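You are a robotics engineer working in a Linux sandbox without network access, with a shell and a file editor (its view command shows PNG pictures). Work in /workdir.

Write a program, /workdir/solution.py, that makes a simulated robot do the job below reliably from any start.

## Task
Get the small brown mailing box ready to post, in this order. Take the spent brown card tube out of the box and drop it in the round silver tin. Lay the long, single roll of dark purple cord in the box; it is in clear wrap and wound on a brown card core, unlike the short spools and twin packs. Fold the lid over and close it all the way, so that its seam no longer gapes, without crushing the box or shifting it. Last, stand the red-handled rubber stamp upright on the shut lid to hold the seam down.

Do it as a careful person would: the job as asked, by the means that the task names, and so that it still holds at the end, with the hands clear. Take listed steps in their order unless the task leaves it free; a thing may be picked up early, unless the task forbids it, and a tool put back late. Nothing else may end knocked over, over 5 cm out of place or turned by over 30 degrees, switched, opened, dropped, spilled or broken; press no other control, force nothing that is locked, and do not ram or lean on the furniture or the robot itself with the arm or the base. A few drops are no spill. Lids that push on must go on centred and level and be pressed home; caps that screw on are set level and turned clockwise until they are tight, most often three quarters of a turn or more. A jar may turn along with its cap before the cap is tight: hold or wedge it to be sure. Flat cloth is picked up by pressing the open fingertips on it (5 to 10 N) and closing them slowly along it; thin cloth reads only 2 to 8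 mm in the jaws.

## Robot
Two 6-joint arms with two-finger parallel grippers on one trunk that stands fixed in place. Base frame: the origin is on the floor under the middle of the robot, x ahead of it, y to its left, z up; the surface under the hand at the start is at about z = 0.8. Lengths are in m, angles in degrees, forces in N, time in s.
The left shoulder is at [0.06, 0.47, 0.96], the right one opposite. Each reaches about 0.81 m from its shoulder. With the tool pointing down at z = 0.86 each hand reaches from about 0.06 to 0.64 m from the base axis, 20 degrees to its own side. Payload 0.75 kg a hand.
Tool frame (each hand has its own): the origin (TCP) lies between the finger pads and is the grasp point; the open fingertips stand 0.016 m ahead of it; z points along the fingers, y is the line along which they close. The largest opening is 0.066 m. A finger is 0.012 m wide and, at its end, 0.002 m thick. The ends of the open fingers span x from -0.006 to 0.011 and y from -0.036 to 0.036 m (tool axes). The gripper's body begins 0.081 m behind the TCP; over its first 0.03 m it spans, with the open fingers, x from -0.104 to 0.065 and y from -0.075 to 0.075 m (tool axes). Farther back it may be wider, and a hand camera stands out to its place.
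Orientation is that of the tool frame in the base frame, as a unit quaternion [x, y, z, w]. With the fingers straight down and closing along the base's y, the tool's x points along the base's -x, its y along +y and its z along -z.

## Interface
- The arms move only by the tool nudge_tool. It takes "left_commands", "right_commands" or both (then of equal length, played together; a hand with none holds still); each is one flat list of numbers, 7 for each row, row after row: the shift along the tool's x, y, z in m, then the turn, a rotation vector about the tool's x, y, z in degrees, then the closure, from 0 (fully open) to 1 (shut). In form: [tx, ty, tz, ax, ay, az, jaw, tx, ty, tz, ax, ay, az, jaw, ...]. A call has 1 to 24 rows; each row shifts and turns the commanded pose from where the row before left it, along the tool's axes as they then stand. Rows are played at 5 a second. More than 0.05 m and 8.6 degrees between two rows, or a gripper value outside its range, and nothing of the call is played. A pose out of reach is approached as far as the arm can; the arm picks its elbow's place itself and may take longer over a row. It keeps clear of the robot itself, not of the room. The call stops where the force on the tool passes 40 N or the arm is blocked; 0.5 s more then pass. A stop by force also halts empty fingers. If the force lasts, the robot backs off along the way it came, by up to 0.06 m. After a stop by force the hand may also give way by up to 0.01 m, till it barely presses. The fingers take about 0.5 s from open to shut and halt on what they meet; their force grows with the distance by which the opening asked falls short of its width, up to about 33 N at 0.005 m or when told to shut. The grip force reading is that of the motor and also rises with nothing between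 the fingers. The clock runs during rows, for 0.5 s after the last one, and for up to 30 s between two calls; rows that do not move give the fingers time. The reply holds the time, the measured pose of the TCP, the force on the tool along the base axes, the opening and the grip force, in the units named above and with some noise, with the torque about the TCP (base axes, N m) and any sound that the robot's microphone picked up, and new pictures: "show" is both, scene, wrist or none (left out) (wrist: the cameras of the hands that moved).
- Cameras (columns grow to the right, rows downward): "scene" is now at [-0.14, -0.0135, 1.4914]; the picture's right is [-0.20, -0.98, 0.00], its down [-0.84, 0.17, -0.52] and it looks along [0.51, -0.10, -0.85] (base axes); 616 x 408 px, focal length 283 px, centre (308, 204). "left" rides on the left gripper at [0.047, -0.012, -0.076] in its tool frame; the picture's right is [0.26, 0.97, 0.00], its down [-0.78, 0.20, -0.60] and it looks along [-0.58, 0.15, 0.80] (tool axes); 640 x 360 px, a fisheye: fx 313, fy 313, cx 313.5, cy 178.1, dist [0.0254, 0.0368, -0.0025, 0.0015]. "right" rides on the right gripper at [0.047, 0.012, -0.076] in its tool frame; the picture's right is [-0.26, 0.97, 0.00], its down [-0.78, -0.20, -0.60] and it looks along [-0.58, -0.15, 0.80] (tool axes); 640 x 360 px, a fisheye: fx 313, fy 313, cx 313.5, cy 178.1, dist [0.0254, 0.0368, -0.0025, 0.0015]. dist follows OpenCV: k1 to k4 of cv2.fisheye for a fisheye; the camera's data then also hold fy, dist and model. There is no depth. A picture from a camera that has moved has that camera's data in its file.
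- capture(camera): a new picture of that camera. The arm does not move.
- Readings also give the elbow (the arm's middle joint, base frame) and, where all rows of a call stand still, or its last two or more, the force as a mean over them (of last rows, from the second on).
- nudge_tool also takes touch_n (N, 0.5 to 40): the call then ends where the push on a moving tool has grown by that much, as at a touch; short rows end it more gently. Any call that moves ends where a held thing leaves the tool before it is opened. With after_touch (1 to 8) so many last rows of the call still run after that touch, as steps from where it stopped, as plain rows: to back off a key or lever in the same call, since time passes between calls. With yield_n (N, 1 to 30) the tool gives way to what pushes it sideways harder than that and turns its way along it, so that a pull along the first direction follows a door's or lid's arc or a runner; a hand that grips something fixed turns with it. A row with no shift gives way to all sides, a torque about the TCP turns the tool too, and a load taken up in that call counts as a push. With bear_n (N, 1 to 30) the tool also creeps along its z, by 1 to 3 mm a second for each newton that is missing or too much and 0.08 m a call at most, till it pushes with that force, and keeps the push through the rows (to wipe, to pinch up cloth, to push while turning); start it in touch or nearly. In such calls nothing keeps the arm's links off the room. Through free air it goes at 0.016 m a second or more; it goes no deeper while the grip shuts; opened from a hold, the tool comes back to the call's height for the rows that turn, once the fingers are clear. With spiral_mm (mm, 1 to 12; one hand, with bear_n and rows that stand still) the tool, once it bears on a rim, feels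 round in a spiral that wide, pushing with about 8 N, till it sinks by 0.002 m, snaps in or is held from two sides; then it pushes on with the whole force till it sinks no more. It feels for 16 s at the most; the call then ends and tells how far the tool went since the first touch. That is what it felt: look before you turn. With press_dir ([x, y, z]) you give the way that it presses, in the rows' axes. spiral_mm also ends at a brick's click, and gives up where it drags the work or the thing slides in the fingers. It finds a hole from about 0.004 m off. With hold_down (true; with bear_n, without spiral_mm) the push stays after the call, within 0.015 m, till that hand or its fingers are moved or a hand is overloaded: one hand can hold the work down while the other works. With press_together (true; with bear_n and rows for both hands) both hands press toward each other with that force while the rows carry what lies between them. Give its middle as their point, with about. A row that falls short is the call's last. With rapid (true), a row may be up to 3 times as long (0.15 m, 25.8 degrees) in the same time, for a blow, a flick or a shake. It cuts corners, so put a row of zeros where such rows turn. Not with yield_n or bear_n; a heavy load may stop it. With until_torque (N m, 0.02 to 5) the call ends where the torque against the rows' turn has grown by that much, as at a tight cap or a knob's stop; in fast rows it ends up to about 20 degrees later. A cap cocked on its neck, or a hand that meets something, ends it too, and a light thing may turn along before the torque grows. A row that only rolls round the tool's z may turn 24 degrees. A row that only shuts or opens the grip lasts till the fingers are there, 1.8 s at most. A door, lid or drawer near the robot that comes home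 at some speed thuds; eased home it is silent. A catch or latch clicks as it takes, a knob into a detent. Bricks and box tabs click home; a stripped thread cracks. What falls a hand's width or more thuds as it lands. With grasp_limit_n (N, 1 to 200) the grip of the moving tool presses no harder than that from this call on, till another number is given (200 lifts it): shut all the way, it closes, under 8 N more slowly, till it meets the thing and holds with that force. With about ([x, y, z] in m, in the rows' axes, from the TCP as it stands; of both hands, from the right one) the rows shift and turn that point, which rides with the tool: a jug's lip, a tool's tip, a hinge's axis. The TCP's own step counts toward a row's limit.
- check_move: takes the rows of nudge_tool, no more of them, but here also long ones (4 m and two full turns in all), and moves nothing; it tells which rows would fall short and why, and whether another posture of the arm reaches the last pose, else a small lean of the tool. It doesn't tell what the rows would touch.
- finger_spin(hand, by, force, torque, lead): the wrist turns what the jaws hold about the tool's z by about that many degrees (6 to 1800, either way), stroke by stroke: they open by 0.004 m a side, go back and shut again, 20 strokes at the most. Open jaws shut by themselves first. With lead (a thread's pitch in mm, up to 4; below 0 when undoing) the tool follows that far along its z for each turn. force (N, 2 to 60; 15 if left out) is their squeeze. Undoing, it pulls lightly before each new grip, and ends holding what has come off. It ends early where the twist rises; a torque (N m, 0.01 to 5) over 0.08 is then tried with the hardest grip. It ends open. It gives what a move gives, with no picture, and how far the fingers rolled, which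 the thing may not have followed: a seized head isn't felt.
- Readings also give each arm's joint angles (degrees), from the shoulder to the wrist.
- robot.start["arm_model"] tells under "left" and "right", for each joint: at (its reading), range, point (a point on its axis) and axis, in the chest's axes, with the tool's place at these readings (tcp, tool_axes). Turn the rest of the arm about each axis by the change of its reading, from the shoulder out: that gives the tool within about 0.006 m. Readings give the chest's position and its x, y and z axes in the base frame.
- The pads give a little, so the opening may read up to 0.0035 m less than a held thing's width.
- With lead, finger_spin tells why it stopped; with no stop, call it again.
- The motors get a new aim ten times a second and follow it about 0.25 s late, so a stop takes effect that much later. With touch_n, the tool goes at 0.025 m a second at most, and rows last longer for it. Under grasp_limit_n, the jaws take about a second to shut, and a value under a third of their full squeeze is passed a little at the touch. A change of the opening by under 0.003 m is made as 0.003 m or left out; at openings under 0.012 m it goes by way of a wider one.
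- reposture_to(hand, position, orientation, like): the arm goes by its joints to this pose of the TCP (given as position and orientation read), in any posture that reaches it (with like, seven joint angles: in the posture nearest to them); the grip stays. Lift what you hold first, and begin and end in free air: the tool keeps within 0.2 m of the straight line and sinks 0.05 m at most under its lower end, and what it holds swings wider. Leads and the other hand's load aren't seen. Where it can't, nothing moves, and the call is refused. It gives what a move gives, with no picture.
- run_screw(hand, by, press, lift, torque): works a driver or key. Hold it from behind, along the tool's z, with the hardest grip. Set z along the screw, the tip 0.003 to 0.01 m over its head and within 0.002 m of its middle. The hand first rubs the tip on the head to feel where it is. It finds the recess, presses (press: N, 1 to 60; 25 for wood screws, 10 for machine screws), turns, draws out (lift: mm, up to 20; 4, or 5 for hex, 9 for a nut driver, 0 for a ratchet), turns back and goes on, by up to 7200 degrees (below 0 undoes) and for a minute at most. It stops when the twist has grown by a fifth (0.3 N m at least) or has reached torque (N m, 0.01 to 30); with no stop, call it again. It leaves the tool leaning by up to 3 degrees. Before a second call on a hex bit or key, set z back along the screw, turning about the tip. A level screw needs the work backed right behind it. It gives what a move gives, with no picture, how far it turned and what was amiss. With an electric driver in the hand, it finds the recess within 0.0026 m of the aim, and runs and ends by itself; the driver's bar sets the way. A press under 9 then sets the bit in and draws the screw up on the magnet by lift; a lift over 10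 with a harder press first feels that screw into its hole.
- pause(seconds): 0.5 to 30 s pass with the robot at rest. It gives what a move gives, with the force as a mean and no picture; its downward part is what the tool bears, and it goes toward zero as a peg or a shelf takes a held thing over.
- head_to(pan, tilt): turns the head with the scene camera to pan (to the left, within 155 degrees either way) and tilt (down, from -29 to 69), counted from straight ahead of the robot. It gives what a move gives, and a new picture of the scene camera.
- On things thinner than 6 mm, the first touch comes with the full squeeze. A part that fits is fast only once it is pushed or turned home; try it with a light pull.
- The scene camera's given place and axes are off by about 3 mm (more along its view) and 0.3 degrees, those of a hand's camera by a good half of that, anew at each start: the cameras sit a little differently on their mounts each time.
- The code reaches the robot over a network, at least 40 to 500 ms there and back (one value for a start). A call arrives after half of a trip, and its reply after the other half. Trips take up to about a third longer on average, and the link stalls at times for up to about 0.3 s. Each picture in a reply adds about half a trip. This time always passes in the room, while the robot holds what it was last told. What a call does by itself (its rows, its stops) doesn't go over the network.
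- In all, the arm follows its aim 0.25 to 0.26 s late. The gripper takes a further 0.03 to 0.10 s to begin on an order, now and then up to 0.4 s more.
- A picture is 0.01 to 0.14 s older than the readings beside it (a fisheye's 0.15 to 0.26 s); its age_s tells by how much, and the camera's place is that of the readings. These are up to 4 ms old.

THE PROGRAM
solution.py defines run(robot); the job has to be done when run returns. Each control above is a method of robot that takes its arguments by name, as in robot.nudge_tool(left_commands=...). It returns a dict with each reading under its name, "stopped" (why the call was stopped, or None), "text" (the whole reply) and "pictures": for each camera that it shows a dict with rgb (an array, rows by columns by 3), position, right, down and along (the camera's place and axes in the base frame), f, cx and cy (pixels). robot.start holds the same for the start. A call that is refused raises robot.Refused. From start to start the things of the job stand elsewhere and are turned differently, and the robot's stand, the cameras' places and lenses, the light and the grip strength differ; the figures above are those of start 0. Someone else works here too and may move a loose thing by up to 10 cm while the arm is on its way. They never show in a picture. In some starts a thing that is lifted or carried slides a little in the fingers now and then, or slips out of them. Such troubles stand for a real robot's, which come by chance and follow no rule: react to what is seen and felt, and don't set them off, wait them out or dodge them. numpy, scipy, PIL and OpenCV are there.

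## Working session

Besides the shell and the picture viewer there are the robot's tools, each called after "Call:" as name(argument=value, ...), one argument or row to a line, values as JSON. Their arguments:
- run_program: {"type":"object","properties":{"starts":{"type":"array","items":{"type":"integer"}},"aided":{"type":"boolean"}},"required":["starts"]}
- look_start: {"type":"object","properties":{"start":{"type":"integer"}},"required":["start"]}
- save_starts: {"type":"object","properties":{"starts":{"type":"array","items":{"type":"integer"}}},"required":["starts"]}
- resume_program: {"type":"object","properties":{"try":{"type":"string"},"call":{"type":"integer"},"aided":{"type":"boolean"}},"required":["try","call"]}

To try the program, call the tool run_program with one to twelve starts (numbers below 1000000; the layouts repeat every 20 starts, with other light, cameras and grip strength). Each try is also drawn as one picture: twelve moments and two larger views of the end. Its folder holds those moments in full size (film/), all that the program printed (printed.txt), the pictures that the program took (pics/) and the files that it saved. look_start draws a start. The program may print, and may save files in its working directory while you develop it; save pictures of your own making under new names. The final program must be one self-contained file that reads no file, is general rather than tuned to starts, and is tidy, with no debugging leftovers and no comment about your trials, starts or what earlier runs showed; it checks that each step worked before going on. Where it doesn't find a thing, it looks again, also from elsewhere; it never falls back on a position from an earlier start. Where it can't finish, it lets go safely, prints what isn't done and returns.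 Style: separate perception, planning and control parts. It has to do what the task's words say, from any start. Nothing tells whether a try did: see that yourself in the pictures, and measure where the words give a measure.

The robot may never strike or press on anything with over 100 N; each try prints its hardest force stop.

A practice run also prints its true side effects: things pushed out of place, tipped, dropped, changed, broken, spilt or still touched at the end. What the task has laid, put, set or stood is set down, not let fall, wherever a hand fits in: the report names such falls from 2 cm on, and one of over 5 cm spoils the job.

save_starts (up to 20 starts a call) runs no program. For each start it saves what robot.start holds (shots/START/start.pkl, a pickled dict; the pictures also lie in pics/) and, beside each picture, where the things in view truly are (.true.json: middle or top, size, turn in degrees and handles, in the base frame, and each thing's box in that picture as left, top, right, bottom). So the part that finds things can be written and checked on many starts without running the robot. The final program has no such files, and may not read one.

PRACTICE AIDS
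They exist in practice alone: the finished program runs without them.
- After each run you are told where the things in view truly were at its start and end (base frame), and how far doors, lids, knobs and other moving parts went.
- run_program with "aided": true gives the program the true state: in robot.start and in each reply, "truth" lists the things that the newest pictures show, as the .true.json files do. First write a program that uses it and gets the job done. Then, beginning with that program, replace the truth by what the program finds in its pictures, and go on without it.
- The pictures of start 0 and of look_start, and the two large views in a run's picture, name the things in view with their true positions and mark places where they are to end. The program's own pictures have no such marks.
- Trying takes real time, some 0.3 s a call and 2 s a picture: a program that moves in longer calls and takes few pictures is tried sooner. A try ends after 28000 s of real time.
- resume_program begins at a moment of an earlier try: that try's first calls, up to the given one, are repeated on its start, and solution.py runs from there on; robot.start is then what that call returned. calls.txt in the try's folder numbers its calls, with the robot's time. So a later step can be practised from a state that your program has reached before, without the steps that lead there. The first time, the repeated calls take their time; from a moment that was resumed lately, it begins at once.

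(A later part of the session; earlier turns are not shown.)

```bash
cd /workdir && cat src/40_plan.py src/50_control.py
```

```text
# ======================================================================== planning

HOVER = 0.04          # how far back from a grasp the hand takes its last look
HEADROOM = 0.026      # how far over a rim a load hangs before it is lowered
TIP = np.array([0.003, 0.0, 0.018])
EYE, GAZE = np.array([0.047, 0.0, -0.076]), np.array([-0.434, 0.0, 0.901])
BODY = np.concatenate([edge_points(cuboid((-0.028, 0.028), (-0.075, 0.075), (-0.111, -0.081)), 9),
                       edge_points(cuboid((-0.104, 0), (-0.028, 0.028), (-0.111, -0.081)), 6),
                       edge_points(cuboid((0.028, 0.065), (-0.034, 0.034), (-0.111, -0.07)), 4),
                       lathe([(0.045, -z) for z in np.arange(0.12, 0.26, 0.02)], 12)])

# The attitudes of the tool that are tried, and what each costs for leaning oddly.
ANGLES = cuboid(range(-180, 180, 15), range(-54, 67, 8), range(-24, 25, 8))
ATTITUDES = np.array([attitude(*angles) for angles in ANGLES])
ODDNESS = abs(ANGLES[:, 1] - 18) / 16 + abs(ANGLES[:, 2]) / 7

# Where a thing is to go: the spot under its middle, the ways that its z may point (None for any),
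# the shifts from there at which it may be let go, the rim to pass over, the thing that the spot is in or on,
# and the way out from there for each metre of height.
Goal = namedtuple("Goal", "spot ways shifts rim landmark exit", defaults=(UP,))
Transfer = namedtuple("Transfer", "cost arm grasp release goal")


class Kinematics:
    """An arm as waist, shoulder, elbow and a wrist whose three axes meet."""

    FLANGE = np.array([[0.0, 0.0, 1.0], [0.0, 1.0, 0.0], [-1.0, 0.0, 0.0]])
    LOW, HIGH = np.array([-150, -150, 28, -120, 12, -160]), np.array([150, -14, 150, 120, 118, 160])

    def __init__(self, start, side):
        model = start["arm_model"][side]
        shoulder, elbow, wrist = np.array(model["point"])[[1, 3, 5]]
        self.shoulder = shoulder + start["chest position"]
        self.upper, self.fore = np.linalg.norm(elbow - shoulder), np.linalg.norm(wrist - elbow)
        self.hand = np.linalg.norm(model["tcp"] - wrist)

    def joints(self, pose):
        """The joint angles for a pose, or for arrays of positions and axes."""
        a, b = self.upper, self.fore
        x, y, z = (pose[0] - self.hand * pose[1][..., 2] - self.shoulder).T
        far = np.sqrt(x * x + y * y + z * z).clip(0.05, a + b - 0.001)
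        waist = np.arctan2(y, x)
        rise = np.arctan2(z, np.hypot(x, y)) + np.arccos((a * a + far * far - b * b) / (2 * a * far))
        bend = np.arccos((far * far - a * a - b * b) / (2 * a * b))
        fore = Rotation.from_euler("ZY", np.transpose([waist, bend - rise])).inv().as_matrix()
        wrist = np.moveaxis(fore @ pose[1] @ self.FLANGE.T, (-2, -1), (0, 1))
        return np.degrees([waist, -rise, bend, np.arctan2(wrist[1, 0], -wrist[2, 0]),
                           np.arccos(wrist[0, 0].clip(-1, 1)), np.arctan2(wrist[0, 1], wrist[0, 2])]).T

    def pose(self, joints):
        upper = turn("ZY", joints[:2])
        fore = upper @ rotation([0, joints[2], 0])
        axes = fore @ turn("XYX", joints[3:]) @ self.FLANGE
        return self.shoulder + self.upper * upper[:, 0] + self.fore * fore[:, 0] + self.hand * axes[:, 2], axes

    def strain(self, *poses):
        """What the worst of the poses costs for a twisted wrist and for joints near the end of their range."""
        joints = np.array([self.joints(pose) for pose in poses])
        room = np.minimum(joints - self.LOW, self.HIGH - joints).min(-1)
        cost = 0.7 * (12 - room).clip(0) + abs(joints[..., 3]) / 40 + abs(joints[..., 5]) / 45
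        return np.where(room < 0, np.inf, cost).max(0)

    def lifted(self, pose, heights):
        """The pose raised by each of the heights, as far as the joints' ranges allow."""
        joints = self.joints((pose[0] + np.outer(heights, UP), np.array([pose[1]] * len(heights))))
        return [self.pose(row) for row in joints.clip(np.minimum(self.LOW, joints[0]), np.maximum(self.HIGH, joints[0]))]

    def sweep(self, start, end, step):
        """Poses on the way that the joints take from start to end, each kept in its range."""
        first, last = self.joints(start), self.joints(end).clip(self.LOW, self.HIGH)
        count = max(len(between(start, end, step, 500 * step)), int(abs(last - first).max() / (500 * step)))
        return [self.pose(joints) for joints in np.linspace(first, last, count + 1)[1:]]


def hand_points(width, load=None):
    """Points all over the hand and over its load, in the tool frame."""
    blocks = load.blocks() if load else []
    return np.concatenate([*finger_points(width), BODY]
                          + [placed(pose, edge_points(cuboid(*zip(low, high)), 5)) for pose, low, high in blocks])


class Room:
    """How far each place over the bench is from the nearest of some blocks, up to FAR."""

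    CELL, UNIT, FAR = 0.002, 0.0002, 0.035
    CORNER, LAST = np.array([0.1, -0.64, TABLE - 0.01]), np.array([290, 640, 135])

    def __init__(self, blocks):
        self.gaps = np.full(self.LAST + 1, self.FAR / self.UNIT, np.uint8)
        for (position, axes), low, high in blocks:
            corners = placed((position, axes), cuboid(*zip(low, high)))
            span = tuple(map(slice, self.cells(corners.min(0) - self.FAR), self.cells(corners.max(0) + self.FAR) + 1))
            lines = [first + self.CELL * cells for first, cells in zip(self.CORNER - position, np.ogrid[span])]
            squares = 0
            for axis, least, most in zip(axes.T, low, high):
                along = sum(np.float32(line * share) for line, share in zip(lines, axis) if abs(share) > 1e-4)
                squares = squares + np.maximum(least - along, along - most).clip(0) ** 2
            self.gaps[span] = np.minimum(self.gaps[span], np.sqrt(squares) / self.UNIT)

    def cells(self, points):
        return np.rint((points - self.CORNER) / self.CELL).astype(int).clip(0, self.LAST)

    def clearance(self, pose, points):
        """The least distance of the tool's points from the blocks."""
        return self.gaps[tuple(self.cells(placed(pose, points)).T)].min() * self.UNIT

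    def risk(self, poses, points, margin=0.011):
        """What it costs that the tool comes nearer to the blocks than the margin."""
        gap = np.inf
        for pose in poses:
            gap = min(gap, self.clearance(pose, points))
            if gap < 0.001:
                return np.inf
        return 16 * max(0, 1 - gap / margin) ** 1.5


def ranked(costs, surcharge, bound, count=1):
    """The cheapest options under the bound as (total cost, index); the slow surcharge is asked sparingly."""
    best = []
    for index in np.argsort(costs):
        if costs[index] >= (best[-1][0] if len(best) == count else bound):
            break
        total = costs[index] + surcharge(index)
        if total < bound:
            best = sorted(best + [(total, index)])[:count]
    return best


def route(kinematics, start, goal, points, room, step, margin=0.025):
    """The way to the goal that rises no more than it takes to keep the margin, as far as that can be kept."""
    ends = [(pose[0], room.clearance(pose, points) - 0.003) for pose in (start, goal)]

    def shortfall(pose):
        wanted = min(margin, *(gap + 0.3 * np.linalg.norm(pose[0] - position) for position, gap in ends))
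        return max(0, wanted - room.clearance(pose, points))

    way = [start] + kinematics.sweep(start, goal, 0.006)
    if any(map(shortfall, way)):
        lifts = np.arange(0, 0.24, 0.006)
        columns = [kinematics.lifted(pose, lifts) for pose in way]
        costs = np.array([[shortfall(pose) for pose in column] for column in columns]) * 5000 + 25 * lifts + 1
        way = [columns[station][level] for station, level in cheapest_profile(costs)]
    return thinned(way + [goal], step, 7)


def cheapest_profile(costs):
    """The cells (station, level) of the cheapest walk through all stations that begins and ends on level 0."""
    levels = np.arange(costs.shape[1])
    totals, entries = np.where(levels == 0, 0.0, np.inf), []
    for column in costs:
        sums = np.cumsum(column)
        options = totals[:, None] + abs(sums - sums[:, None]) + column[np.minimum.outer(levels, levels)]
        totals = options.min(0)
        entries.append(options.argmin(0))
    cells, level = [], 0
    for station in reversed(range(len(costs))):
        entry = entries[station][level]
        cells += [(station, passed) for passed in np.linspace(level, entry, abs(entry - level) + 1, dtype=int)]
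        level = entry
    return cells[::-1]


def viewpoint(arm, bench, point, tool, distance):
    """A pose, with axes near the given ones, whose camera looks at the point from that far; or None."""
    tools = np.concatenate([[tool], ATTITUDES[(ANGLES[:, 2] == 0) & (ANGLES[:, 1] > -20)]])
    positions = point - tools @ (EYE + distance * GAZE)
    turns = np.degrees(Rotation.from_matrix(tools @ tool.T).magnitude())
    flatness = np.degrees(np.arccos(-(tools @ GAZE)[:, 2]))
    costs = arm.kinematics.strain((positions, tools)) + turns / 10 + (flatness - 46).clip(0) / 4
    points, room = hand_points(arm.OPEN, arm.load), Room(bench.blocks(type(arm.load)))
    screens = bench[Box].blocks() if Box in bench else []

    def surcharge(index):
        pose = positions[index], tools[index]
        return room.risk([pose], points, 0.03) + 15 * screened(placed(pose, EYE), point[None], screens)[0]

    return next(((positions[index], tools[index]) for _, index in ranked(costs, surcharge, 50)), None)


def heading(tool):
    """The yaw of the tool's attitude."""
    return bearing(-tool[:, 0])


def lowest_tip(tools, width):
    """How far the lower fingertip is above the TCP."""
    return (tools[..., 2, :] @ cuboid((-0.002, 0.007), (-width / 2, width / 2), [0.017]).T).min(-1)


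def backed(pose, distance):
    return moved(pose, -distance * pose[1][..., 2])


def in_hand(grasp, thing):
    """The thing in the tool frame, as the closing fingers will centre and turn it."""
    position, axes = chained(inverse(grasp), thing.pose())
    handle = placed((position, axes), thing.handle()) * [1, 0, 1]
    axes = swing(axes[:, 2], unit(axes[:, 2] * [1, 0, 1])) @ axes
    return thing.at(handle - axes @ thing.handle(), axes)


def plan_grasps(arm, bench, room, thing, count):
    """The cheapest poses in which to close the fingers on the thing, as (cost, pose)."""
    axis, handle = thing.pose()[1][:, 2], placed(thing.pose(), thing.handle())
    tools = turn("Z", [bearing(axis) * (abs(axis[2]) < 0.9)]) @ ATTITUDES
    square = abs(tools[:, :, 1] @ axis) < np.sin(np.radians(thing.SKEW))
    tools, oddness = (np.repeat(values[square], len(thing.SHALLOWS), 0) for values in (tools, ODDNESS))
    shallows = np.resize(thing.SHALLOWS, len(tools))
    poses = handle - shallows[:, None] * tools[:, :, 2], tools
    costs = oddness + 250 * shallows + arm.kinematics.strain(poses, backed(poses, HOVER), moved(poses, 0.05 * UP))
    costs[poses[0][:, 2] + lowest_tip(tools, thing.OPENING) < bench.floor(handle, type(thing)) + 0.001] = np.inf
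    points = hand_points(thing.OPENING)
    between_tips = cuboid((-0.002, 0.007), np.arange(-0.5, 0.5, 0.04) * thing.OPENING, [0.017])

    def surcharge(index):
        pose = poses[0][index], tools[index]
        if room.clearance(pose, between_tips) < 0.001:
            return np.inf
        return room.risk([pose, backed(pose, HOVER / 2), backed(pose, HOVER), moved(pose, 0.03 * UP)], points)

    return [(cost, (poses[0][index], tools[index])) for cost, index in ranked(costs, surcharge, 30, count)]


def over_rim(release, load, goal):
    """The pose over the release in which the load hangs clear of the goal's rim."""
    bottom = placed(release, np.concatenate(load.corners()))[:, 2].min()
    return moved(release, goal.exit * (goal.rim + HEADROOM - bottom))


def plan_release(arm, room, load, goal, width, near=None):
    """The cheapest pose, if possible with axes near the given ones, in which to let go of the load."""
    tools, costs = ATTITUDES, ODDNESS
    if near is not None:
        tools = np.concatenate([[near], tools])
        costs = np.r_[0, costs] / 2 + np.degrees(Rotation.from_matrix(tools @ near.T).magnitude()) / 5
    if goal.ways is not None:
        axes = tools @ load.pose()[1][:, 2]
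        wanted = goal.ways[(axes @ goal.ways.T).argmax(1)]
        close = (axes * wanted).sum(1) > np.cos(np.radians(10))
        tools, costs = (swing(axes, wanted) @ tools)[close], costs[close]
    corners = tools @ np.concatenate(load.corners()).T
    bottoms = np.minimum(corners[:, 2].min(1), lowest_tip(tools, width) - 0.001)
    positions = goal.spot - np.c_[(corners.min(2) + corners.max(2))[:, :2] / 2, bottoms]
    positions = np.concatenate([positions + shift for shift in goal.shifts])
    tools = np.concatenate([tools] * len(goal.shifts))
    rise = goal.exit * (goal.rim + HEADROOM - goal.spot[2])
    costs = (np.concatenate([costs + shift @ shift / 0.012 ** 2 for shift in goal.shifts])
             + arm.kinematics.strain((positions, tools), (positions + rise, tools)))
    points = hand_points(width + load.SLACK)

    def surcharge(index):
        return room.risk([(positions[index] + rise * share, tools[index]) for share in (0, 0.3, 0.6, 1)], points)

    return next(((cost, (positions[index], tools[index])) for cost, index in ranked(costs, surcharge, 30)),
                (np.inf, None))


def plan_holds(arms, bench, room, thing):
    """The cheapest grasps of all arms, as (cost, arm, pose)."""
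    holds = [(cost, arm, grasp) for arm in arms for cost, grasp in plan_grasps(arm, bench, room, thing, 60)]
    return sorted(holds, key=lambda hold: hold[0])


def plan_transfer(holds, room, thing, goal):
    """The cheapest way to take the thing to the goal by one of the holds."""
    best = Transfer(np.inf, None, None, None, goal)
    for cost, arm, grasp in holds:
        if cost < best.cost:
            extra, release = plan_release(arm, room, in_hand(grasp, thing), goal, thing.WIDTH)
            if cost + extra < best.cost:
                best = Transfer(cost + extra, arm, grasp, release, goal)
    return best


def free_spots(bench, kind, near):
    """Bare spots on the bench, apart from each other, the nearest to a point first."""
    spots = np.insert(grid(0.3, 0.02) + [0.3, near[1]], 2, TABLE, axis=1)
    taken = np.concatenate([edge_points(corners, 8) for thing in bench.others(kind) for corners in thing.corners()])
    chosen = []
    for spot in sorted(spots[abs(spots[:, 0] - 0.34) < 0.09], key=lambda spot: np.linalg.norm(spot - near)):
        if (all(np.linalg.norm(spot - other) > 0.09 for other in chosen)
                and np.linalg.norm((taken - spot)[:, :2], axis=1).min() > 0.07):
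            chosen.append(spot)
            yield spot


def on_bench(spot, axes):
    return Goal(spot, axes[None, :, 2], np.zeros((1, 3)), TABLE, None)


def plan_move(arms, bench, thing, goal):
    """The transfer to the goal or, if that is awkward, to a stop on the bench from which it is easier."""
    room = Room(bench.blocks(type(thing)))
    holds = plan_holds(arms, bench, room, thing)
    best = plan_transfer(holds, room, thing, goal)
    bound = best.cost - 6
    for spot in itertools.islice(free_spots(bench, type(thing), thing.middle()), 4):
        for height, axes in thing.stops():
            if holds and bound > max(12, holds[0][0] + 2):
                first, stopped = plan_transfer(holds, room, thing, on_bench(spot, axes)), thing.at(spot + height * UP, axes)
                if first.cost < bound:
                    onward = plan_transfer(plan_holds(arms, bench, room, stopped), room, stopped, goal)
                    if onward.cost < bound:
                        best, bound = first, max(first.cost, onward.cost)
    return best


def plan_nudge(arms, bench, thing):
    """An arm, the pose in which its shut fingertips stand behind the thing, and the shift that draws it out."""
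    balls, room = thing.balls(), Room(bench.blocks(type(thing)))
    middle, ways = balls.mean(0), lathe([(1, 0)], 24)
    ahead = balls + np.multiply.outer([0.007, 0.014, 0.021], ways)[:, :, None]
    openness = bench.wall_gaps(ahead).clip(0, 0.035) - 0.1 * abs(ahead[..., 0] - 0.36)
    way = ways[openness.mean((0, 2)).argmax()]
    for behind in np.arange(0.004, 0.07, 0.001):
        tip = middle - behind * way
        spans = np.linalg.norm((balls - tip)[:, :2], axis=1)
        tip[2] = balls[spans.argmin(), 2] + 0.4 * thing.BALL
        if spans.min() > thing.BALL + 0.012 or bench.wall_gaps(tip) < 0.0025:
            break
    shift = way * min(2 * behind + 0.004, 0.032)
    points = hand_points(0)
    points, poses = points[points[:, 2] < 0.005], (tip - ATTITUDES @ TIP, ATTITUDES)

    def surcharge(index):
        pose = poses[0][index] + 0.003 * way, ATTITUDES[index]      # the fingers may brush the wall
        return room.risk([pose, backed(pose, HOVER / 2), backed(pose, HOVER), moved(pose, shift)], points)

    options = []
    for arm in arms:
        costs = ODDNESS / 2 + 3 * abs(ATTITUDES[:, :, 0] @ way) + arm.kinematics.strain(poses, backed(poses, HOVER))
        options += [(cost, arm, (poses[0][index], ATTITUDES[index])) for cost, index in ranked(costs, surcharge, 35)]
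    return *min(options, key=lambda option: option[0], default=(0, None, None))[1:], shift


def plan_fold(arms, bench):
    """An arm, and the poses in which its shut fingertips push the lid over and ease it home."""
    box = bench[Box]
    angles = np.r_[np.arange(box.angle + 20, 12, -5), np.arange(10, -1, -0.6)]
    tips = np.array([placed(box.opened(angle).lid(), [0.088, 0, 0.001]) for angle in angles])
    level = ANGLES[:, 2] == 0
    tools, points = ATTITUDES[level], hand_points(0)
    points = points[points[:, 2] < -0.035]
    stages = [(tip, Room(bench.blocks(Box) + box.opened(min(angle, box.angle)).blocks()))
              for tip, angle in zip(tips[::3], angles[::3])]

    def surcharge(index):
        tool = tools[index]
        return max(room.risk([(tip - tool @ TIP, tool)], points, 0.015) for tip, room in stages)

    options = []
    for arm in arms:
        costs = ODDNESS[level] + arm.kinematics.strain(*((tip - tools @ TIP, tools) for tip, _ in stages))
        options += [(cost, arm, tools[index]) for cost, index in ranked(costs, surcharge, 30)]
    if not options:
        return None, []
    _, arm, tool = min(options, key=lambda option: option[0])
    return arm, [(tip - tool @ TIP, tool) for tip in tips]


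# ======================================================================== control


class Slipped(Exception):
    """The load has left the fingers."""


class Arm:
    """One arm, moved by the true pose of its tool; load is what it holds, in the tool frame.

    Each joint has to be led by its PLAY in the way that it moves; sag is what it falls short by
    beyond that, and offsets are what the pictures show its reading to be off by.
    """

    PLAY = np.array([0.15, 0.4, 0.48, 0.22, 0.25, 0.2])
    OPEN = 0.066

    def __init__(self, robot, side):
        self.robot, self.side, self.reply, self.load = robot, side, robot.start, None
        self.kinematics = Kinematics(robot.start, side)
        self.offsets, self.sag, self.way = np.zeros(6), np.zeros(6), np.zeros(6)
        self.aim = self.kinematics.joints(self.reading())
        self.jaw = float(np.clip(1 - self.width() / self.OPEN, 0, 1))
        self.home = np.array([0.22, np.copysign(0.45, self.kinematics.shoulder[1]), 1.05]), attitude(0)

    def width(self):
        return self.reply[f"{self.side}_width"]

    def reading(self):
        return (np.array(self.reply[f"{self.side}_position"]),
                Rotation.from_quat(self.reply[f"{self.side}_orientation"]).as_matrix())

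    def joints(self):
        return self.kinematics.joints(self.reading()) + self.offsets

    def pose(self):
        return self.kinematics.pose(self.joints())

    def holds(self, thing):
        return thing.WIDTHS[0] < self.width() < thing.WIDTHS[1]

    def lead(self, pose):
        """How far the aim has to be ahead of the joints; the shoulder's load and friction grow with the reach."""
        reach = np.linalg.norm((backed(pose, self.kinematics.hand)[0] - self.kinematics.shoulder)[:2])
        return self.sag + self.PLAY * self.way + np.eye(6)[1] * (0.9 - reach * (3.2 - 1.6 * self.way[1]))

    def play(self, rows, **options):
        """Play one call; returns whether it ran to its end."""
        commands = {f"{self.side}_commands": np.ravel([[*row, self.jaw] for row in rows]).astype(float).tolist()}
        self.reply = self.robot.nudge_tool(**commands, **{"show": "none", **options})
        stopped = self.reply["stopped"]
        if stopped:
            self.aim = self.kinematics.joints(self.reading())
        elif "bear_n" in options:
            self.way = np.clip((self.kinematics.joints(moved(self.pose(), -0.005 * UP)) - self.joints()) / 0.15, -1, 1)
            self.aim = self.kinematics.joints(self.reading()) + self.lead(self.pose())
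        if self.load and stopped:
            self.reply = self.robot.pause(seconds=1.0)
        if self.load and not self.holds(self.load):
            raise Slipped
        return not stopped

    def wait(self, rows=1, **options):
        return self.play(np.zeros((rows, 6)), **options)

    def follow(self, poses, free=True):
        """Go through the poses, a row each; returns whether nothing stopped it.

        At the end of a move through free air the arm learns its sag.
        """
        joints, aim, rows = self.joints(), self.kinematics.pose(self.aim), []
        for pose in poses:
            goal = self.kinematics.joints(pose)
            self.way = np.clip(self.way + (goal - joints) / 0.15, -1, 1)
            joints, self.aim = goal, goal - self.offsets + self.lead(pose)
            for position, axes in between(aim, self.kinematics.pose(self.aim), 0.049, 8.4):
                rows.append([*(position - aim[0]) @ aim[1], *rotation_vector(aim[1].T @ axes)])
                aim = position, axes
        if not all(self.play(rows[first:first + 24]) for first in range(0, len(rows), 24)):
            return False
        if free:
            self.sag = np.clip(self.sag + 0.7 * (joints - self.joints()), -2, 2)
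        return True

    def go(self, pose, step=0.008):
        return self.follow(between(self.pose(), pose, step, 4))

    def settle(self, pose, tolerance=0.002):
        """Go to the pose, and make up for what the soft joints fall short by."""
        for _ in range(3):
            if np.linalg.norm(self.pose()[0] - pose[0]) < tolerance:
                break
            if not self.go(pose, 0.006):
                return False
        return True

    def feel_floor(self, floor):
        """Sink till a fingertip touches the floor, and correct the offsets by that; returns whether it did."""
        def gap():
            return self.pose()[0][2] + lowest_tip(self.pose()[1], self.width()) - floor

        self.bear_down(gap() + 0.012, 3)
        if gap() > 0.016:
            return False
        self.offsets = self.offsets + self.kinematics.joints(moved(self.pose(), -gap() * UP)) - self.joints()
        return True

    def rise(self, height, way=UP):
        return self.follow(self.kinematics.sweep(self.pose(), moved(self.pose(), height * way), 0.008))

    def bear_down(self, depth, force, way=-UP):
        """Sink by feel, by the depth and a little more at most, and press with the force."""
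        self.wait(min(int(depth / 0.0032) + 4, 24), bear_n=force, press_dir=(way @ self.pose()[1]).tolist())

    def grip(self, width, force=15.0):
        jaw = float(np.clip(1 - width / self.OPEN, 0, 1))
        if jaw != self.jaw:
            self.jaw = jaw
            self.wait(2, grasp_limit_n=force)

    def span(self):
        """How wide the load may be between the fingers once it rests."""
        return max(self.width(), self.load.WIDTH)

    def let_go(self):
        width, self.load = self.span() + self.load.SLACK, None
        self.grip(width)

    def look(self, spread):
        """The view of the hand's camera, in which the joints' offsets may be off by the spread."""
        self.wait(show="wrist")
        picture = self.reply["pictures"][self.side]
        view = HandView(picture, self.kinematics, self.reading(), self.offsets, self.width())
        view.spread = spread
        return view
```

```bash
cd /workdir && cat src/60_job.py
```

```text
# ======================================================================== the job

# How far the joints' offsets may be off: before any look, after one elsewhere, and after one close by.
UNKNOWN = np.array([1.2, 1.2, 1.5, 2.0, 2.0, 3.0])
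ROUGH = np.array([0.4, 0.4, 0.4, 1.0, 1.0, 1.0])
FINE = np.array([0.15, 0.15, 0.15, 0.3, 0.3, 0.3])
SEEN = 0.5            # the least rating of a sighting that is believed
SHUT = 2.5            # the most that the lid's angle may measure when it is shut


class Unfinished(Exception):
    """The job can't go on."""


def in_tin(bench):
    spot = np.r_[bench[Tin].state[:2], TABLE + Tin.FLOOR]
    return Goal(spot, None, np.outer([0.005, 0.011, 0.017, 0.035], UP), TABLE + Tin.HEIGHT, Tin)


def in_box(bench):
    """The hand goes in and out at a slant, to get under the flap of the open lid."""
    position, (ahead, across, _) = bench[Box].pose()[0], bench[Box].pose()[1].T
    return Goal(position + (Box.FLOOR + 0.002) * UP, np.outer([1, -1], across),
                np.outer(np.arange(-0.012, 0.007, 0.002), ahead), TABLE + Box.HEIGHT, Box, UP + 0.3 * ahead)


def on_lid(bench):
    spot = placed(bench[Box].opened(0).lid(), [0.069, 0, 0.001])
    return Goal(spot, UP[None], np.zeros((1, 3)), spot[2], Box)


def arrived(bench, thing, goal):
    """Whether the thing rests, pointing as it should, in or on the goal's landmark."""
    corners, axis = np.concatenate(thing.corners()), thing.pose()[1][:, 2]
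    if goal.rim > goal.spot[2]:
        return bench[goal.landmark].inset(corners).min() > -0.006 and corners[:, 2].max() < goal.rim + 0.003
    return np.linalg.norm((thing.middle() - goal.spot)[:2]) < 0.02 and (goal.ways @ axis).max() > 0.98


class Job:
    def __init__(self, robot):
        self.robot, self.bench, self.calibrations = robot, Bench(), {}
        self.arms = [Arm(robot, side) for side in ("left", "right")]
        self.steps = [("drop the card tube in the tin", lambda: self.deliver(Tube, in_tin)),
                      ("lay the roll of cord in the box", lambda: self.deliver(Roll, in_box)),
                      ("close the lid", self.shut_lid),
                      ("stand the stamp on the lid", lambda: self.deliver(Stamp, on_lid))]

    # ---------------------------------------------------------------- getting about

    def travel(self, arm, goal):
        for other in self.arms:
            if other is not arm and goal is not arm.home:
                self.park(other)
        points, room = hand_points(arm.width(), arm.load), Room(self.bench.blocks(type(arm.load)) + Bench.STOCK)
        for _ in range(3):
            if arm.follow(route(arm.kinematics, arm.pose(), goal, points, room, 0.015 if arm.load else 0.03)):
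                return
        raise Unfinished(f"the {arm.side} arm is blocked")

    def park(self, arm):
        if np.linalg.norm(arm.pose()[0] - arm.home[0]) > 0.06:
            self.travel(arm, arm.home)

    def nearest_arm(self, point):
        """The arm that holds something or else the one nearest to the point, and easy axes for its tool there."""
        arm = min(self.arms, key=lambda arm: (not arm.load, np.linalg.norm(point - arm.kinematics.shoulder)))
        return arm, attitude(bearing(point - arm.kinematics.shoulder), 15)

    # ---------------------------------------------------------------- looking

    def look_at(self, arm, point, tool, distance, spread):
        pose = viewpoint(arm, self.bench, point, tool, distance)
        if pose:
            self.travel(arm, pose)
            if not arm.load:
                arm.grip(arm.OPEN)
        return self.look(arm, spread)

    def look(self, arm, spread):
        """The hand's view; it also shows where the hand's load is now."""
        view = arm.look(spread)
        if arm.load:
            sighting = find_in_hand(view, arm.load)
            if sighting.rating > 0.35:
                arm.load = sighting.thing
            self.bench[type(arm.load)] = arm.load.at(*chained(arm.pose(), arm.load.pose()))
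        return view

    def overview(self, pan=0, tilt=52):
        return View(self.robot.head_to(pan=pan, tilt=tilt)["pictures"]["scene"])

    def further_views(self, near, small):
        """Views from the head, unless the thing is small, and from the hands over all of the bench."""
        for pan, tilt in () if small else ((0, 52), (25, 42), (-25, 42)):
            for arm in self.arms:
                self.park(arm)
            yield self.overview(pan, tilt)
        spots = [near, *cuboid((0.28, 0.44), np.arange(-0.4, 0.41, 0.16), [TABLE + 0.02])]
        for spot in sorted(spots, key=lambda spot: np.linalg.norm(spot - near)):
            arm, tool = self.nearest_arm(spot)
            if not arm.load:
                yield self.look_at(arm, spot, attitude(heading(tool), -10), 0.28, FINE)

    def search(self, kind):
        """Put the thing on the bench wherever it seems to be, and yield each time, till no view is left."""
        near = self.bench[kind].middle() if kind in self.bench else np.r_[WORK_AREA.mean(0), TABLE]
        for view in self.further_views(near, kind is Tube):
            sighting = find(view, self.bench, kind, near, 1.0)
            if sighting.rating > SEEN:
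                self.bench[kind] = sighting.thing
                yield
        raise Unfinished(f"the {kind.NAME} is nowhere to be seen")

    def survey(self):
        for arm in self.arms:
            self.park(arm)
        view, middle = self.overview(), np.r_[WORK_AREA.mean(0), TABLE]
        for kind in (Box, Tin, Stamp, Roll):
            sighting = find(view, self.bench, kind, middle, 1.0)
            if sighting.rating > SEEN:
                self.bench[kind] = sighting.thing
            else:
                next(self.search(kind))
        self.bench[Tube] = Tube(placed(self.bench[Box].pose(), UP * (Box.FLOOR + Tube.LENGTH / 2)))

    def has_moved(self, kind):
        """Whether the head's camera finds the box or the tin in a new place; if so, the bench is updated."""
        before = self.bench[kind]
        sighting = find(self.overview(), self.bench, kind, before.middle(), 0.03)
        if sighting.rating < SEEN:
            next(self.search(kind))
        elif np.linalg.norm(sighting.thing.corners()[0] - before.corners()[0], axis=1).max() > 0.004:
            self.bench[kind] = before.at(*sighting.thing.pose())
        return self.bench[kind] is not before

    def calibrate(self, arm):
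        """Look at the box from the hand and from the head, which gives the arm's offsets and the lid's angle."""
        hints = self.search(Box)
        for _ in range(6):
            point, across = self.bench[Box].middle() + 0.015 * UP, self.bench[Box].pose()[1][:, 1] * -arm.home[0][1]
            view = self.look_at(arm, point, attitude(bearing(across), 20), 0.28, UNKNOWN)
            if self.has_moved(Box):
                continue
            sighting = align(view, self.bench, Box, 0.03, (-8, -4, 0, 4, 8))
            if sighting.rating > SEEN:
                self.bench[Box] = self.bench[Box].opened(sighting.thing.angle)
                arm.offsets = self.calibrations[arm] = sighting.error
                return
            next(hints)
        raise Unfinished("the mailing box can't be made out")

    def still_there(self, arm, view, kind, tolerance):
        """Whether the hand's view shows the thing about where it was; if so, it corrects the arm's offsets."""
        sighting = align(view, self.bench, kind, 0.015)
        there = sighting.rating > SEEN and np.linalg.norm(view.tool(sighting.error)[0] - view.tool()[0]) < tolerance
        if there:
            arm.offsets = view.error = sighting.error
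        return there

    def in_place(self, arm, view, kind):
        """Whether the box or the tin is where it was, as the hand's view or else the head shows it."""
        return self.still_there(arm, view, kind, 0.012) or not self.has_moved(kind)

    def inspect(self, arm, kind, tool):
        """Find a portable thing from close by."""
        hints = self.search(kind)
        while True:
            if arm not in self.calibrations:
                self.calibrate(arm)
            arm.offsets = self.calibrations[arm]
            point = self.bench[kind].middle()
            holder = self.bench.holder(point)
            target = (point + self.bench[holder or kind].middle()) / 2
            view = self.look_at(arm, target, attitude(heading(tool), kind.LEAN), 0.23 if holder is Box else 0.19, ROUGH)
            if holder:
                self.in_place(arm, view, holder)
            view.spread = FINE / 3
            sighting = find(view, self.bench, kind, point, 0.13)
            if sighting.rating > SEEN:
                self.bench[kind] = sighting.thing
                return
            next(hints)
            arm, tool = self.nearest_arm(self.bench[kind].middle())

    # ---------------------------------------------------------------- handling

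    def hover(self, arm, kind, pose, tolerance):
        """Go short of the pose and look at the thing from there; returns whether it is still in its place."""
        if arm not in self.calibrations:
            self.calibrate(arm)
        arm.offsets = self.calibrations[arm]
        self.travel(arm, backed(pose, HOVER))
        arm.settle(backed(pose, HOVER), 0.004)
        return self.still_there(arm, self.look(arm, ROUGH), kind, tolerance)

    def pick(self, arm, kind, grasp, misses):
        """Take the thing; returns whether the hand has it. After two misses, it needn't show up in the last look."""
        thing = self.bench[kind]
        arm.grip(thing.OPENING)
        if not self.hover(arm, kind, grasp, 0.008 + 0.003 * misses) and misses < 2:
            return False
        if self.close_in(arm, grasp, self.bench.floor(thing.middle(), kind)):
            arm.grip(0, thing.SQUEEZE)
            if arm.holds(thing):
                arm.load = in_hand(arm.pose(), thing)
                arm.rise(0.025)
                arm.offsets = self.calibrations[arm]
                return True
            arm.grip(thing.OPENING)
        arm.go(backed(grasp, HOVER))
        return False

    def nudge(self, kind):
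        """Draw the thing into the open with a fingertip; returns whether a hand could get there."""
        arm, pose, shift = plan_nudge(self.arms, self.bench, self.bench[kind])
        if not arm:
            return False
        arm.grip(0, 5)
        self.hover(arm, kind, pose, 0.01)
        if arm.settle(backed(pose, 0.018)):
            arm.bear_down(0.007, 2, pose[1][:, 2])
            start = arm.pose()
            arm.follow(between(start, moved(start, shift + UP * max(0, pose[0][2] - start[0][2])), 0.004, 4), free=False)
        arm.rise(HOVER, -pose[1][:, 2])
        self.bench[kind] = self.bench[kind].at(*moved(self.bench[kind].pose(), shift / 2))
        return True

    @staticmethod
    def close_in(arm, grasp, floor):
        """Bring the open fingers to the grasp; where that is low over the bench, they feel for it first."""
        if not arm.settle(backed(grasp, HOVER / 2 + 0.005)):
            return False
        if floor > TABLE or grasp[0][2] + lowest_tip(grasp[1], arm.width()) > TABLE + 0.014:
            return arm.settle(grasp) and np.linalg.norm(arm.pose()[0] - grasp[0]) < 0.009
        return arm.go(moved(grasp, 0.008 * UP)) and arm.feel_floor(TABLE) and arm.go(grasp)

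    def put(self, arm, goal_on, tool):
        """Set the load down at the goal and let go of it; returns whether that could be done."""
        kind = type(arm.load)
        for _ in range(5):
            goal, room = goal_on(self.bench), Room(self.bench.blocks(kind))
            _, release = plan_release(arm, room, arm.load, goal, arm.span(), tool)
            if not release:
                return False
            self.travel(arm, over_rim(release, arm.load, goal))
            view, tool = self.look(arm, ROUGH), release[1]
            if goal.landmark and not self.in_place(arm, view, goal.landmark):
                continue
            _, release = plan_release(arm, room, arm.load, goal, arm.span(), tool)
            if release and degrees_between(tool, release[1]) < 12 and self.lower(arm, release, goal):
                self.bench[kind] = arm.load.at(*chained(arm.pose(), arm.load.pose()))
                arm.let_go()
                arm.rise(goal.rim - goal.spot[2] + 0.04, goal.exit)
                return True
        return False

    def lower(self, arm, release, goal):
        """Bring the load down to the release; if it meets something on the way, go back up."""
        hover = over_rim(release, arm.load, goal)
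        done = arm.settle(hover, 0.005) and arm.settle(moved(hover, -0.012 * goal.exit))
        if goal.rim > goal.spot[2]:
            done = done and arm.go(release, 0.005)
        elif done:
            arm.bear_down(arm.pose()[0][2] - release[0][2] + 0.008, 3)
        if done and arm.pose()[0][2] - release[0][2] < 0.015:
            return True
        arm.go(hover)
        return False

    def put_aside(self, arm, tilt=0):
        """Set the load down on a bare spot of the bench, rolled over by the tilt."""
        thing = arm.load.at(*chained(arm.pose(), arm.load.pose()))
        axes = max((axes for _, axes in thing.STANCES), key=lambda axes: abs(axes[:, 2] @ thing.axes[:, 2]))
        axes = axes * np.sign(axes[:, 2] @ thing.axes[:, 2]) if abs(axes[2, 2]) < 0.1 and tilt else axes
        for spot in itertools.islice(free_spots(self.bench, type(thing), thing.middle()), 4):
            tool = min((rotation(angle * thing.axes[:, 2]) @ arm.pose()[1] for angle in (tilt, -tilt)),
                       key=lambda tool: arm.kinematics.strain((spot, tool)))
            if self.put(arm, lambda bench: on_bench(spot, axes), tool):
                return
        raise Unfinished(f"there is no room to set the {thing.NAME} down")

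    def note_slip(self, arm):
        """Expect the load on whatever is under the hand, and take the hand away from it."""
        kind, point = type(arm.load), placed(arm.pose(), arm.load.middle())
        height, axes = kind.STANCES[0]
        self.bench[kind], arm.load = kind(np.r_[point[:2], self.bench.floor(point, kind) + height], axes), None
        arm.rise(0.05)
        for container in (Box, Tin):
            self.has_moved(container)

    # ---------------------------------------------------------------- the steps

    def deliver(self, kind, goal_on):
        """Bring a thing to its goal, from wherever it is or gets to, till a look shows it set down there."""
        room = Room(self.bench.blocks(kind))
        holds = plan_holds(self.arms, self.bench, room, self.bench[kind])
        plan = plan_transfer(holds, room, self.bench[kind], goal_on(self.bench))
        arm, tool = (plan.arm, plan.grasp[1]) if plan.arm else self.nearest_arm(self.bench[kind].middle())
        misses, fallen = 0, False
        for rounds_left in reversed(range(16)):
            self.inspect(arm, kind, tool)
            goal = goal_on(self.bench)
            if arrived(self.bench, self.bench[kind], goal) and not (fallen and rounds_left > 4):
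                return
            plan = plan_move(self.arms, self.bench, self.bench[kind], goal)
            if not plan.arm or misses > 2:
                if not self.nudge(kind) and not arrived(self.bench, self.bench[kind], goal):
                    break
                misses = 0
                continue
            arm, tool = plan.arm, plan.grasp[1]
            try:
                if not self.pick(arm, kind, plan.grasp, misses):
                    misses += 1
                    continue
                misses, fallen, tool = 0, False, plan.release[1]
                if arm.width() < kind.FLAT and rounds_left > 4:
                    self.put_aside(arm, 45)
                elif not self.put(arm, goal_on if plan.goal is goal else lambda bench: plan.goal, tool):
                    self.put_aside(arm)
            except Slipped:
                fallen = kind is not Tube
                self.note_slip(arm)
        raise Unfinished(f"the {kind.NAME} would not get to its place")

    def shut_lid(self):
        """Fold the lid over with a fingertip and press it home, till a look shows it shut."""
        for force in (4, 6, 8):
            arm, stroke = plan_fold(self.arms, self.bench)
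            if not arm:
                raise Unfinished("no hand can get at the lid")
            arm.grip(0, 5)
            self.travel(arm, stroke[0])
            if arm.follow(stroke, free=False):
                arm.bear_down(0.006, force)
            self.bench[Box] = self.bench[Box].opened(0)
            arm.rise(0.04)
            self.calibrate(arm)
            if self.bench[Box].angle < SHUT:
                return
        raise Unfinished("the lid would not shut")

    def do(self):
        self.survey()
        while self.steps:
            self.steps[0][1]()
            self.steps.pop(0)

    def withdraw(self):
        """Leave both hands empty and clear of the things."""
        for arm in self.arms:
            try:
                if arm.load:
                    self.put_aside(arm)
            except Slipped:
                self.note_slip(arm)
            except Unfinished:
                arm.bear_down(0.06, 3)
                arm.let_go()
                arm.rise(0.06)
        for arm in self.arms:
            self.park(arm)


def run(robot):
    job = Job(robot)
    for stage in (job.do, job.withdraw):
        try:
            stage()
        except (Unfinished, Slipped, robot.Refused) as trouble:
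            print(f"Stopped: {trouble}.")
    print("Not done: " + "; ".join(name for name, _ in job.steps) + "." if job.steps else "The box is ready to post.")
```

```bash
cd /workdir && ls dev runs && cat dev/mk.sh dev/refind.py dev/v.py dev/drop.py dev/o.sh
```

```text
dev:
an2.py
an3.py
base.py
common.py
ctl0.py
drop.py
drops.py
e1.py
e2.py
e3.py
e4.py
e5.py
ed.py
efit.py
exp1.py
exp2.py
exp3.py
exp4.py
exp5.py
exp6.py
exp7.py
exp8.py
exp9.py
f1.py
f2.py
f3.py
f4.py
f5.py
f6.py
f7.py
f8.py
fing.py
hist.py
kin.py
lib.py
ls.py
m.png
m2.png
mk.sh
mont.py
o.sh
p1.py
p2.py
q1.py
q10.py
q11.py
q12.py
q13.py
q14.py
q15.py
q16.py
q2.py
q3.py
q4.py
q5.py
q6.py
q7.py
q8.py
q9.py
r1.py
r2.py
r3.py
rec.py
ref.pkl
refind.py
s1.py
s2.py
s3.py
s4.py
shape.py
t1.py
t2.py
t3.py
tab.py
trace.py
truecam.py
truestart.py
truth.py
v.py

runs:
002_start1
003_start0
004_start0
005_start0
005_start1
005_start15
005_start2
005_start5
006_start0
006_start1
006_start2
006_start5
007_start0
008_start0
008_start5
009_start0
010_start0
011_start17
011_start3
011_start8
012_start1
013_start1
013_start8
014_start0
014_start22
014_start23
014_start25
014_start30
014_start35
015_start5
016_start25
017_start22
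017_start23
017_start25
017_start30
017_start35
017_start37
018_start40
018_start41
018_start43
018_start44
018_start46
018_start48
018_start49
018_start57
#!/bin/bash
# mk.sh [extras] -> traced solution.py ; mk.sh final -> clean
cd /workdir
if [ "$1" = final ]; then cat src/*.py > solution.py; else cat src/*.py dev/trace.py "$@" dev/rec.py > solution.py; fi
python3 -m py_compile solution.py && wc -l solution.py
from v import *
# replay of the finds of the 018 runs on hand views, against the truth
from hist import N
for r in sys.argv[1:]:
    log=getlog(r); B=Bench(); T={}; out=[]; prev=None
    for i,s in enumerate(log):
        for t in s.get('truth',[]):
            if t['name'] in N and 'centre' in t: T[N[t['name']]]=t
        for k,(nm,rating,th,e) in enumerate(s.get('seen',[])):
            if not th or nm=='find_in_hand': continue
            K=globals()[th[0]]; t=K(); t.state,t.axes=th[1].copy(),th[2]; h=list(s['pictures'])[0] if s['pictures'] else None
            if K in (Box,Tin) and rating>.5:
                if K is Box and nm=='find' and Box in B: t=t.opened(B[Box].angle)
                if nm=='find' or K is Box: B[K]=t
            if nm=='find' and K in (Tube,Roll) and h in('left','right') and k==1:
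                tr=T[K.__name__.lower()]; key=(K,tuple(np.round(tr['centre'],2)))
                if key==prev or tr['centre'][:2] in ([.39,0],[.39,.1],[.39,.05]): continue
                prev=key
                v=hview(log,s,h,e); v.spread=FINE/3; t0=time.time(); g=find(v,B,K,np.array(tr['centre'])+[.02,0,0],.13)
                off=np.array(T['box']['centre'])-B[Box].middle()
                print(r,i,K.__name__,'was %.2f now %.2f'%(rating,g.rating),'err',((g.thing.middle()+off-tr['centre'])*1e3).round(),'dip %.0f true %.0f'%(np.degrees(np.arcsin(abs(g.thing.pose()[1][2,2]))),abs(90-tr['tilt'])),'%.0fs'%(time.time()-t0))
import sys,pickle,time; sys.path.insert(0,'/workdir/dev')
from lib import load; globals().update(load()); exec(open('/workdir/dev/truth.py').read())
np.set_printoptions(suppress=True,linewidth=200)
def reading(s,h): return np.array(s[h+'_position']),Rotation.from_quat(s[h+'_orientation']).as_matrix()
def hview(log,s,h,offsets=np.zeros(6)):
    v=HandView(s['pictures'][h],Kinematics(log[0],h),reading(s,h),np.array(offsets,float),s[h+'_width']); v.rgb=s['pictures'][h]['rgb']; return v
def draw(v,things,z=1.5,pts=(),text=''):
    im=cv2.resize(v.rgb[...,::-1],None,fx=z,fy=z,interpolation=cv2.INTER_CUBIC)
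    dot=lambda q,c,r=3: cv2.circle(im,tuple(np.round(((q.clip(-999,9999)+.5)*z-.5)*4).astype(int)),r,c,-1,cv2.LINE_AA,2)
    for t in things:
        o=Outline(v,t,2 if v.fisheye is None else 4); sh=v.sees(o.pixels)
        for q,s_ in zip(o.pixels,sh): dot(q,(0,255,0) if s_ else (0,0,255))
    for p in pts: dot(v.project(np.array(p)),(0,255,255),10)
    cv2.putText(im,text,(4,16),0,.55,(0,255,255),2)
    return im
def sheet(ims,c,f='/workdir/dev/m.png'):
    ims=list(ims); h=max(i.shape[0] for i in ims); w=max(i.shape[1] for i in ims)
    ims=[cv2.copyMakeBorder(i,0,h-i.shape[0],0,w-i.shape[1],0) for i in ims]
    while len(ims)%c: ims.append(ims[0]*0)
    cv2.imwrite(f,np.vstack([np.hstack(ims[i:i+c]) for i in range(0,len(ims),c)]))
def getlog(r): return pickle.load(open(f'/workdir/runs/{r}/log.pkl','rb'))
def calib(v,things,reach=36):
    best=None
    for roll in range(-8,9,4):
        v.error=np.r_[0.,0,0,0,0,roll]; v.spread=np.array([1.5,1.5,2,2,2,2.])
        sc=slide_onto(v,things[0],reach,priors_of(v,things[:1]))
        if best is None or sc>best[0]: best=(sc,v.error.copy())
    v.error=best[1]; pr=priors_of(v,things); pr[:6]=0; v.spread=np.array([1.5,1.5,2,2,2,4.])
    refine(v,things[:1],pr[:13],(10,8,5)); return refine(v,things,pr)
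def sview(s):
    v=View(s['pictures']['scene']); v.rgb=s['pictures']['scene']['rgb']; return v
def alltruth(log,upto=None):
    T={}
    for s in log[::-1]: T=truths(s,T)
    if upto is not None:
        for s in log[:upto+1]: T=truths(s,T)
    return T
SCENES=[('006_start0',3),('006_start1',3),('006_start2',3),('006_start5',3),('011_start3',4),('011_start8',4),('011_start17',4)]
KIND=dict(box=Box,tin=Tin,roll=Roll,stamp=Stamp,tube=Tube)
def benchof(T): return Bench({KIND[k]:t for k,t in T.items()})
def cal(log,c,h):
    v=hview(log,log[c],h); v.spread=np.array([1.5,1.5,2,2,2,4.]); return align(v,benchof(alltruth(log,c)),Box,.03,(-8,-4,0,4,8)).error
def seen(log,i,k=0,z=1.5,extra=()):
    s=log[i]; nm,r,(kind,st,ax),e=s['seen'][k]; t=globals()[kind](); t.state,t.axes=st,ax
    h=[c for c in s['pictures']][0]
    v=sview(s) if h=='scene' else hview(log,s,h)
    if nm=='find_in_hand': rgb=v.rgb; v=v.from_tool(); v.rgb=rgb
    else: v.error=e
    return draw(v,[t,*extra],z,text='%d %s %.2f'%(i,nm,r))
def ang(x): return '<%d,%d,%d>'%tuple(np.round(Rotation.from_matrix(x@np.diag([-1.,1,-1])).as_euler('ZYX',degrees=True)*[1,-1,1]))
def rowsof(log,i,h):
    p=reading(log[i-1],h); out=[]
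    for r in np.reshape(log[i]['call'][1][h+'_commands'],(-1,7)): p=(p[0]+p[1]@r[:3],p[1]@rotation(r[3:6])); out.append(p)
    return out


# practice only: let go in mid carry, to rehearse the recovery
DROPS = {Tube: 1, Roll: 1, Stamp: 1}
def _drops():
    travel, play, state = Job.travel, Arm.play, {}
    def t(self, arm, goal):
        rng = state.setdefault('rng', np.random.default_rng(int(abs(self.robot.start['left_position'][0] * 1e4 + self.robot.start['right_joint angles'][0] * 77))))
        kind = type(arm.load)
        state['armed'] = bool(arm.load) and DROPS[kind] > 0
        try: return travel(self, arm, goal)
        finally: state['armed'] = False
    def p(self, rows, **o):
        if not (state.get('armed') and self.load and len(rows) > 6): return play(self, rows, **o)
        state['armed'] = False; DROPS[type(self.load)] -= 1
        k = int(state['rng'].integers(3, len(rows) + 1)); rows = (list(rows) + [np.zeros(6)] * 2)[:k + 2][:24]; k = len(rows) - 2
        jaw = float(1 - min(self.width() + 0.014, 0.066) / 0.066)
        cmd = np.ravel([[*row, 1.0 if i < k - 1 else jaw] for i, row in enumerate(rows)]).astype(float).tolist()
        self.reply = self.robot.nudge_tool(**{self.side + '_commands': cmd}, show='none')
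        print(' %3d DROP %s row %d at %s' % (len(REC.log) - 1, self.load.NAME, k, self.pose()[0].round(3)))
        self.aim = self.kinematics.joints(self.reading()); self.jaw = jaw
        raise Slipped
    Job.travel, Arm.play = t, p
    def do(self):
        self.survey()
        for name, step in list(self.steps):
            try: step(); self.steps = [s for s in self.steps if s[0] != name]
            except Unfinished as e:
                print('Stopped:', e)
                if 'lid' in name: raise
    Job.do = do
_drops()
#!/bin/bash
# o.sh run [from [to]] : compact trace
awk -v a=${2:-0} -v b=${3:-9999} '{n=($1=="!")?$2:$1} (n+0>=a && n+0<=b) || n !~ /^[0-9]+$/' /workdir/runs/$1/out.txt | grep -v -E "^ *[0-9]+ (${SKIP:-go|grip . 0.066|XX}) " | sed -E 's/ +/ /g; s/=> None //; s/ 0s$//; s/\[ /[/g; s/ \]/]/g; s/([^0-9])0\.([0-9])/\1.\2/g; s/\. / /g; s/\.\]/]/g; s/left/L/g; s/right/R/g' | cut -c1-170
```

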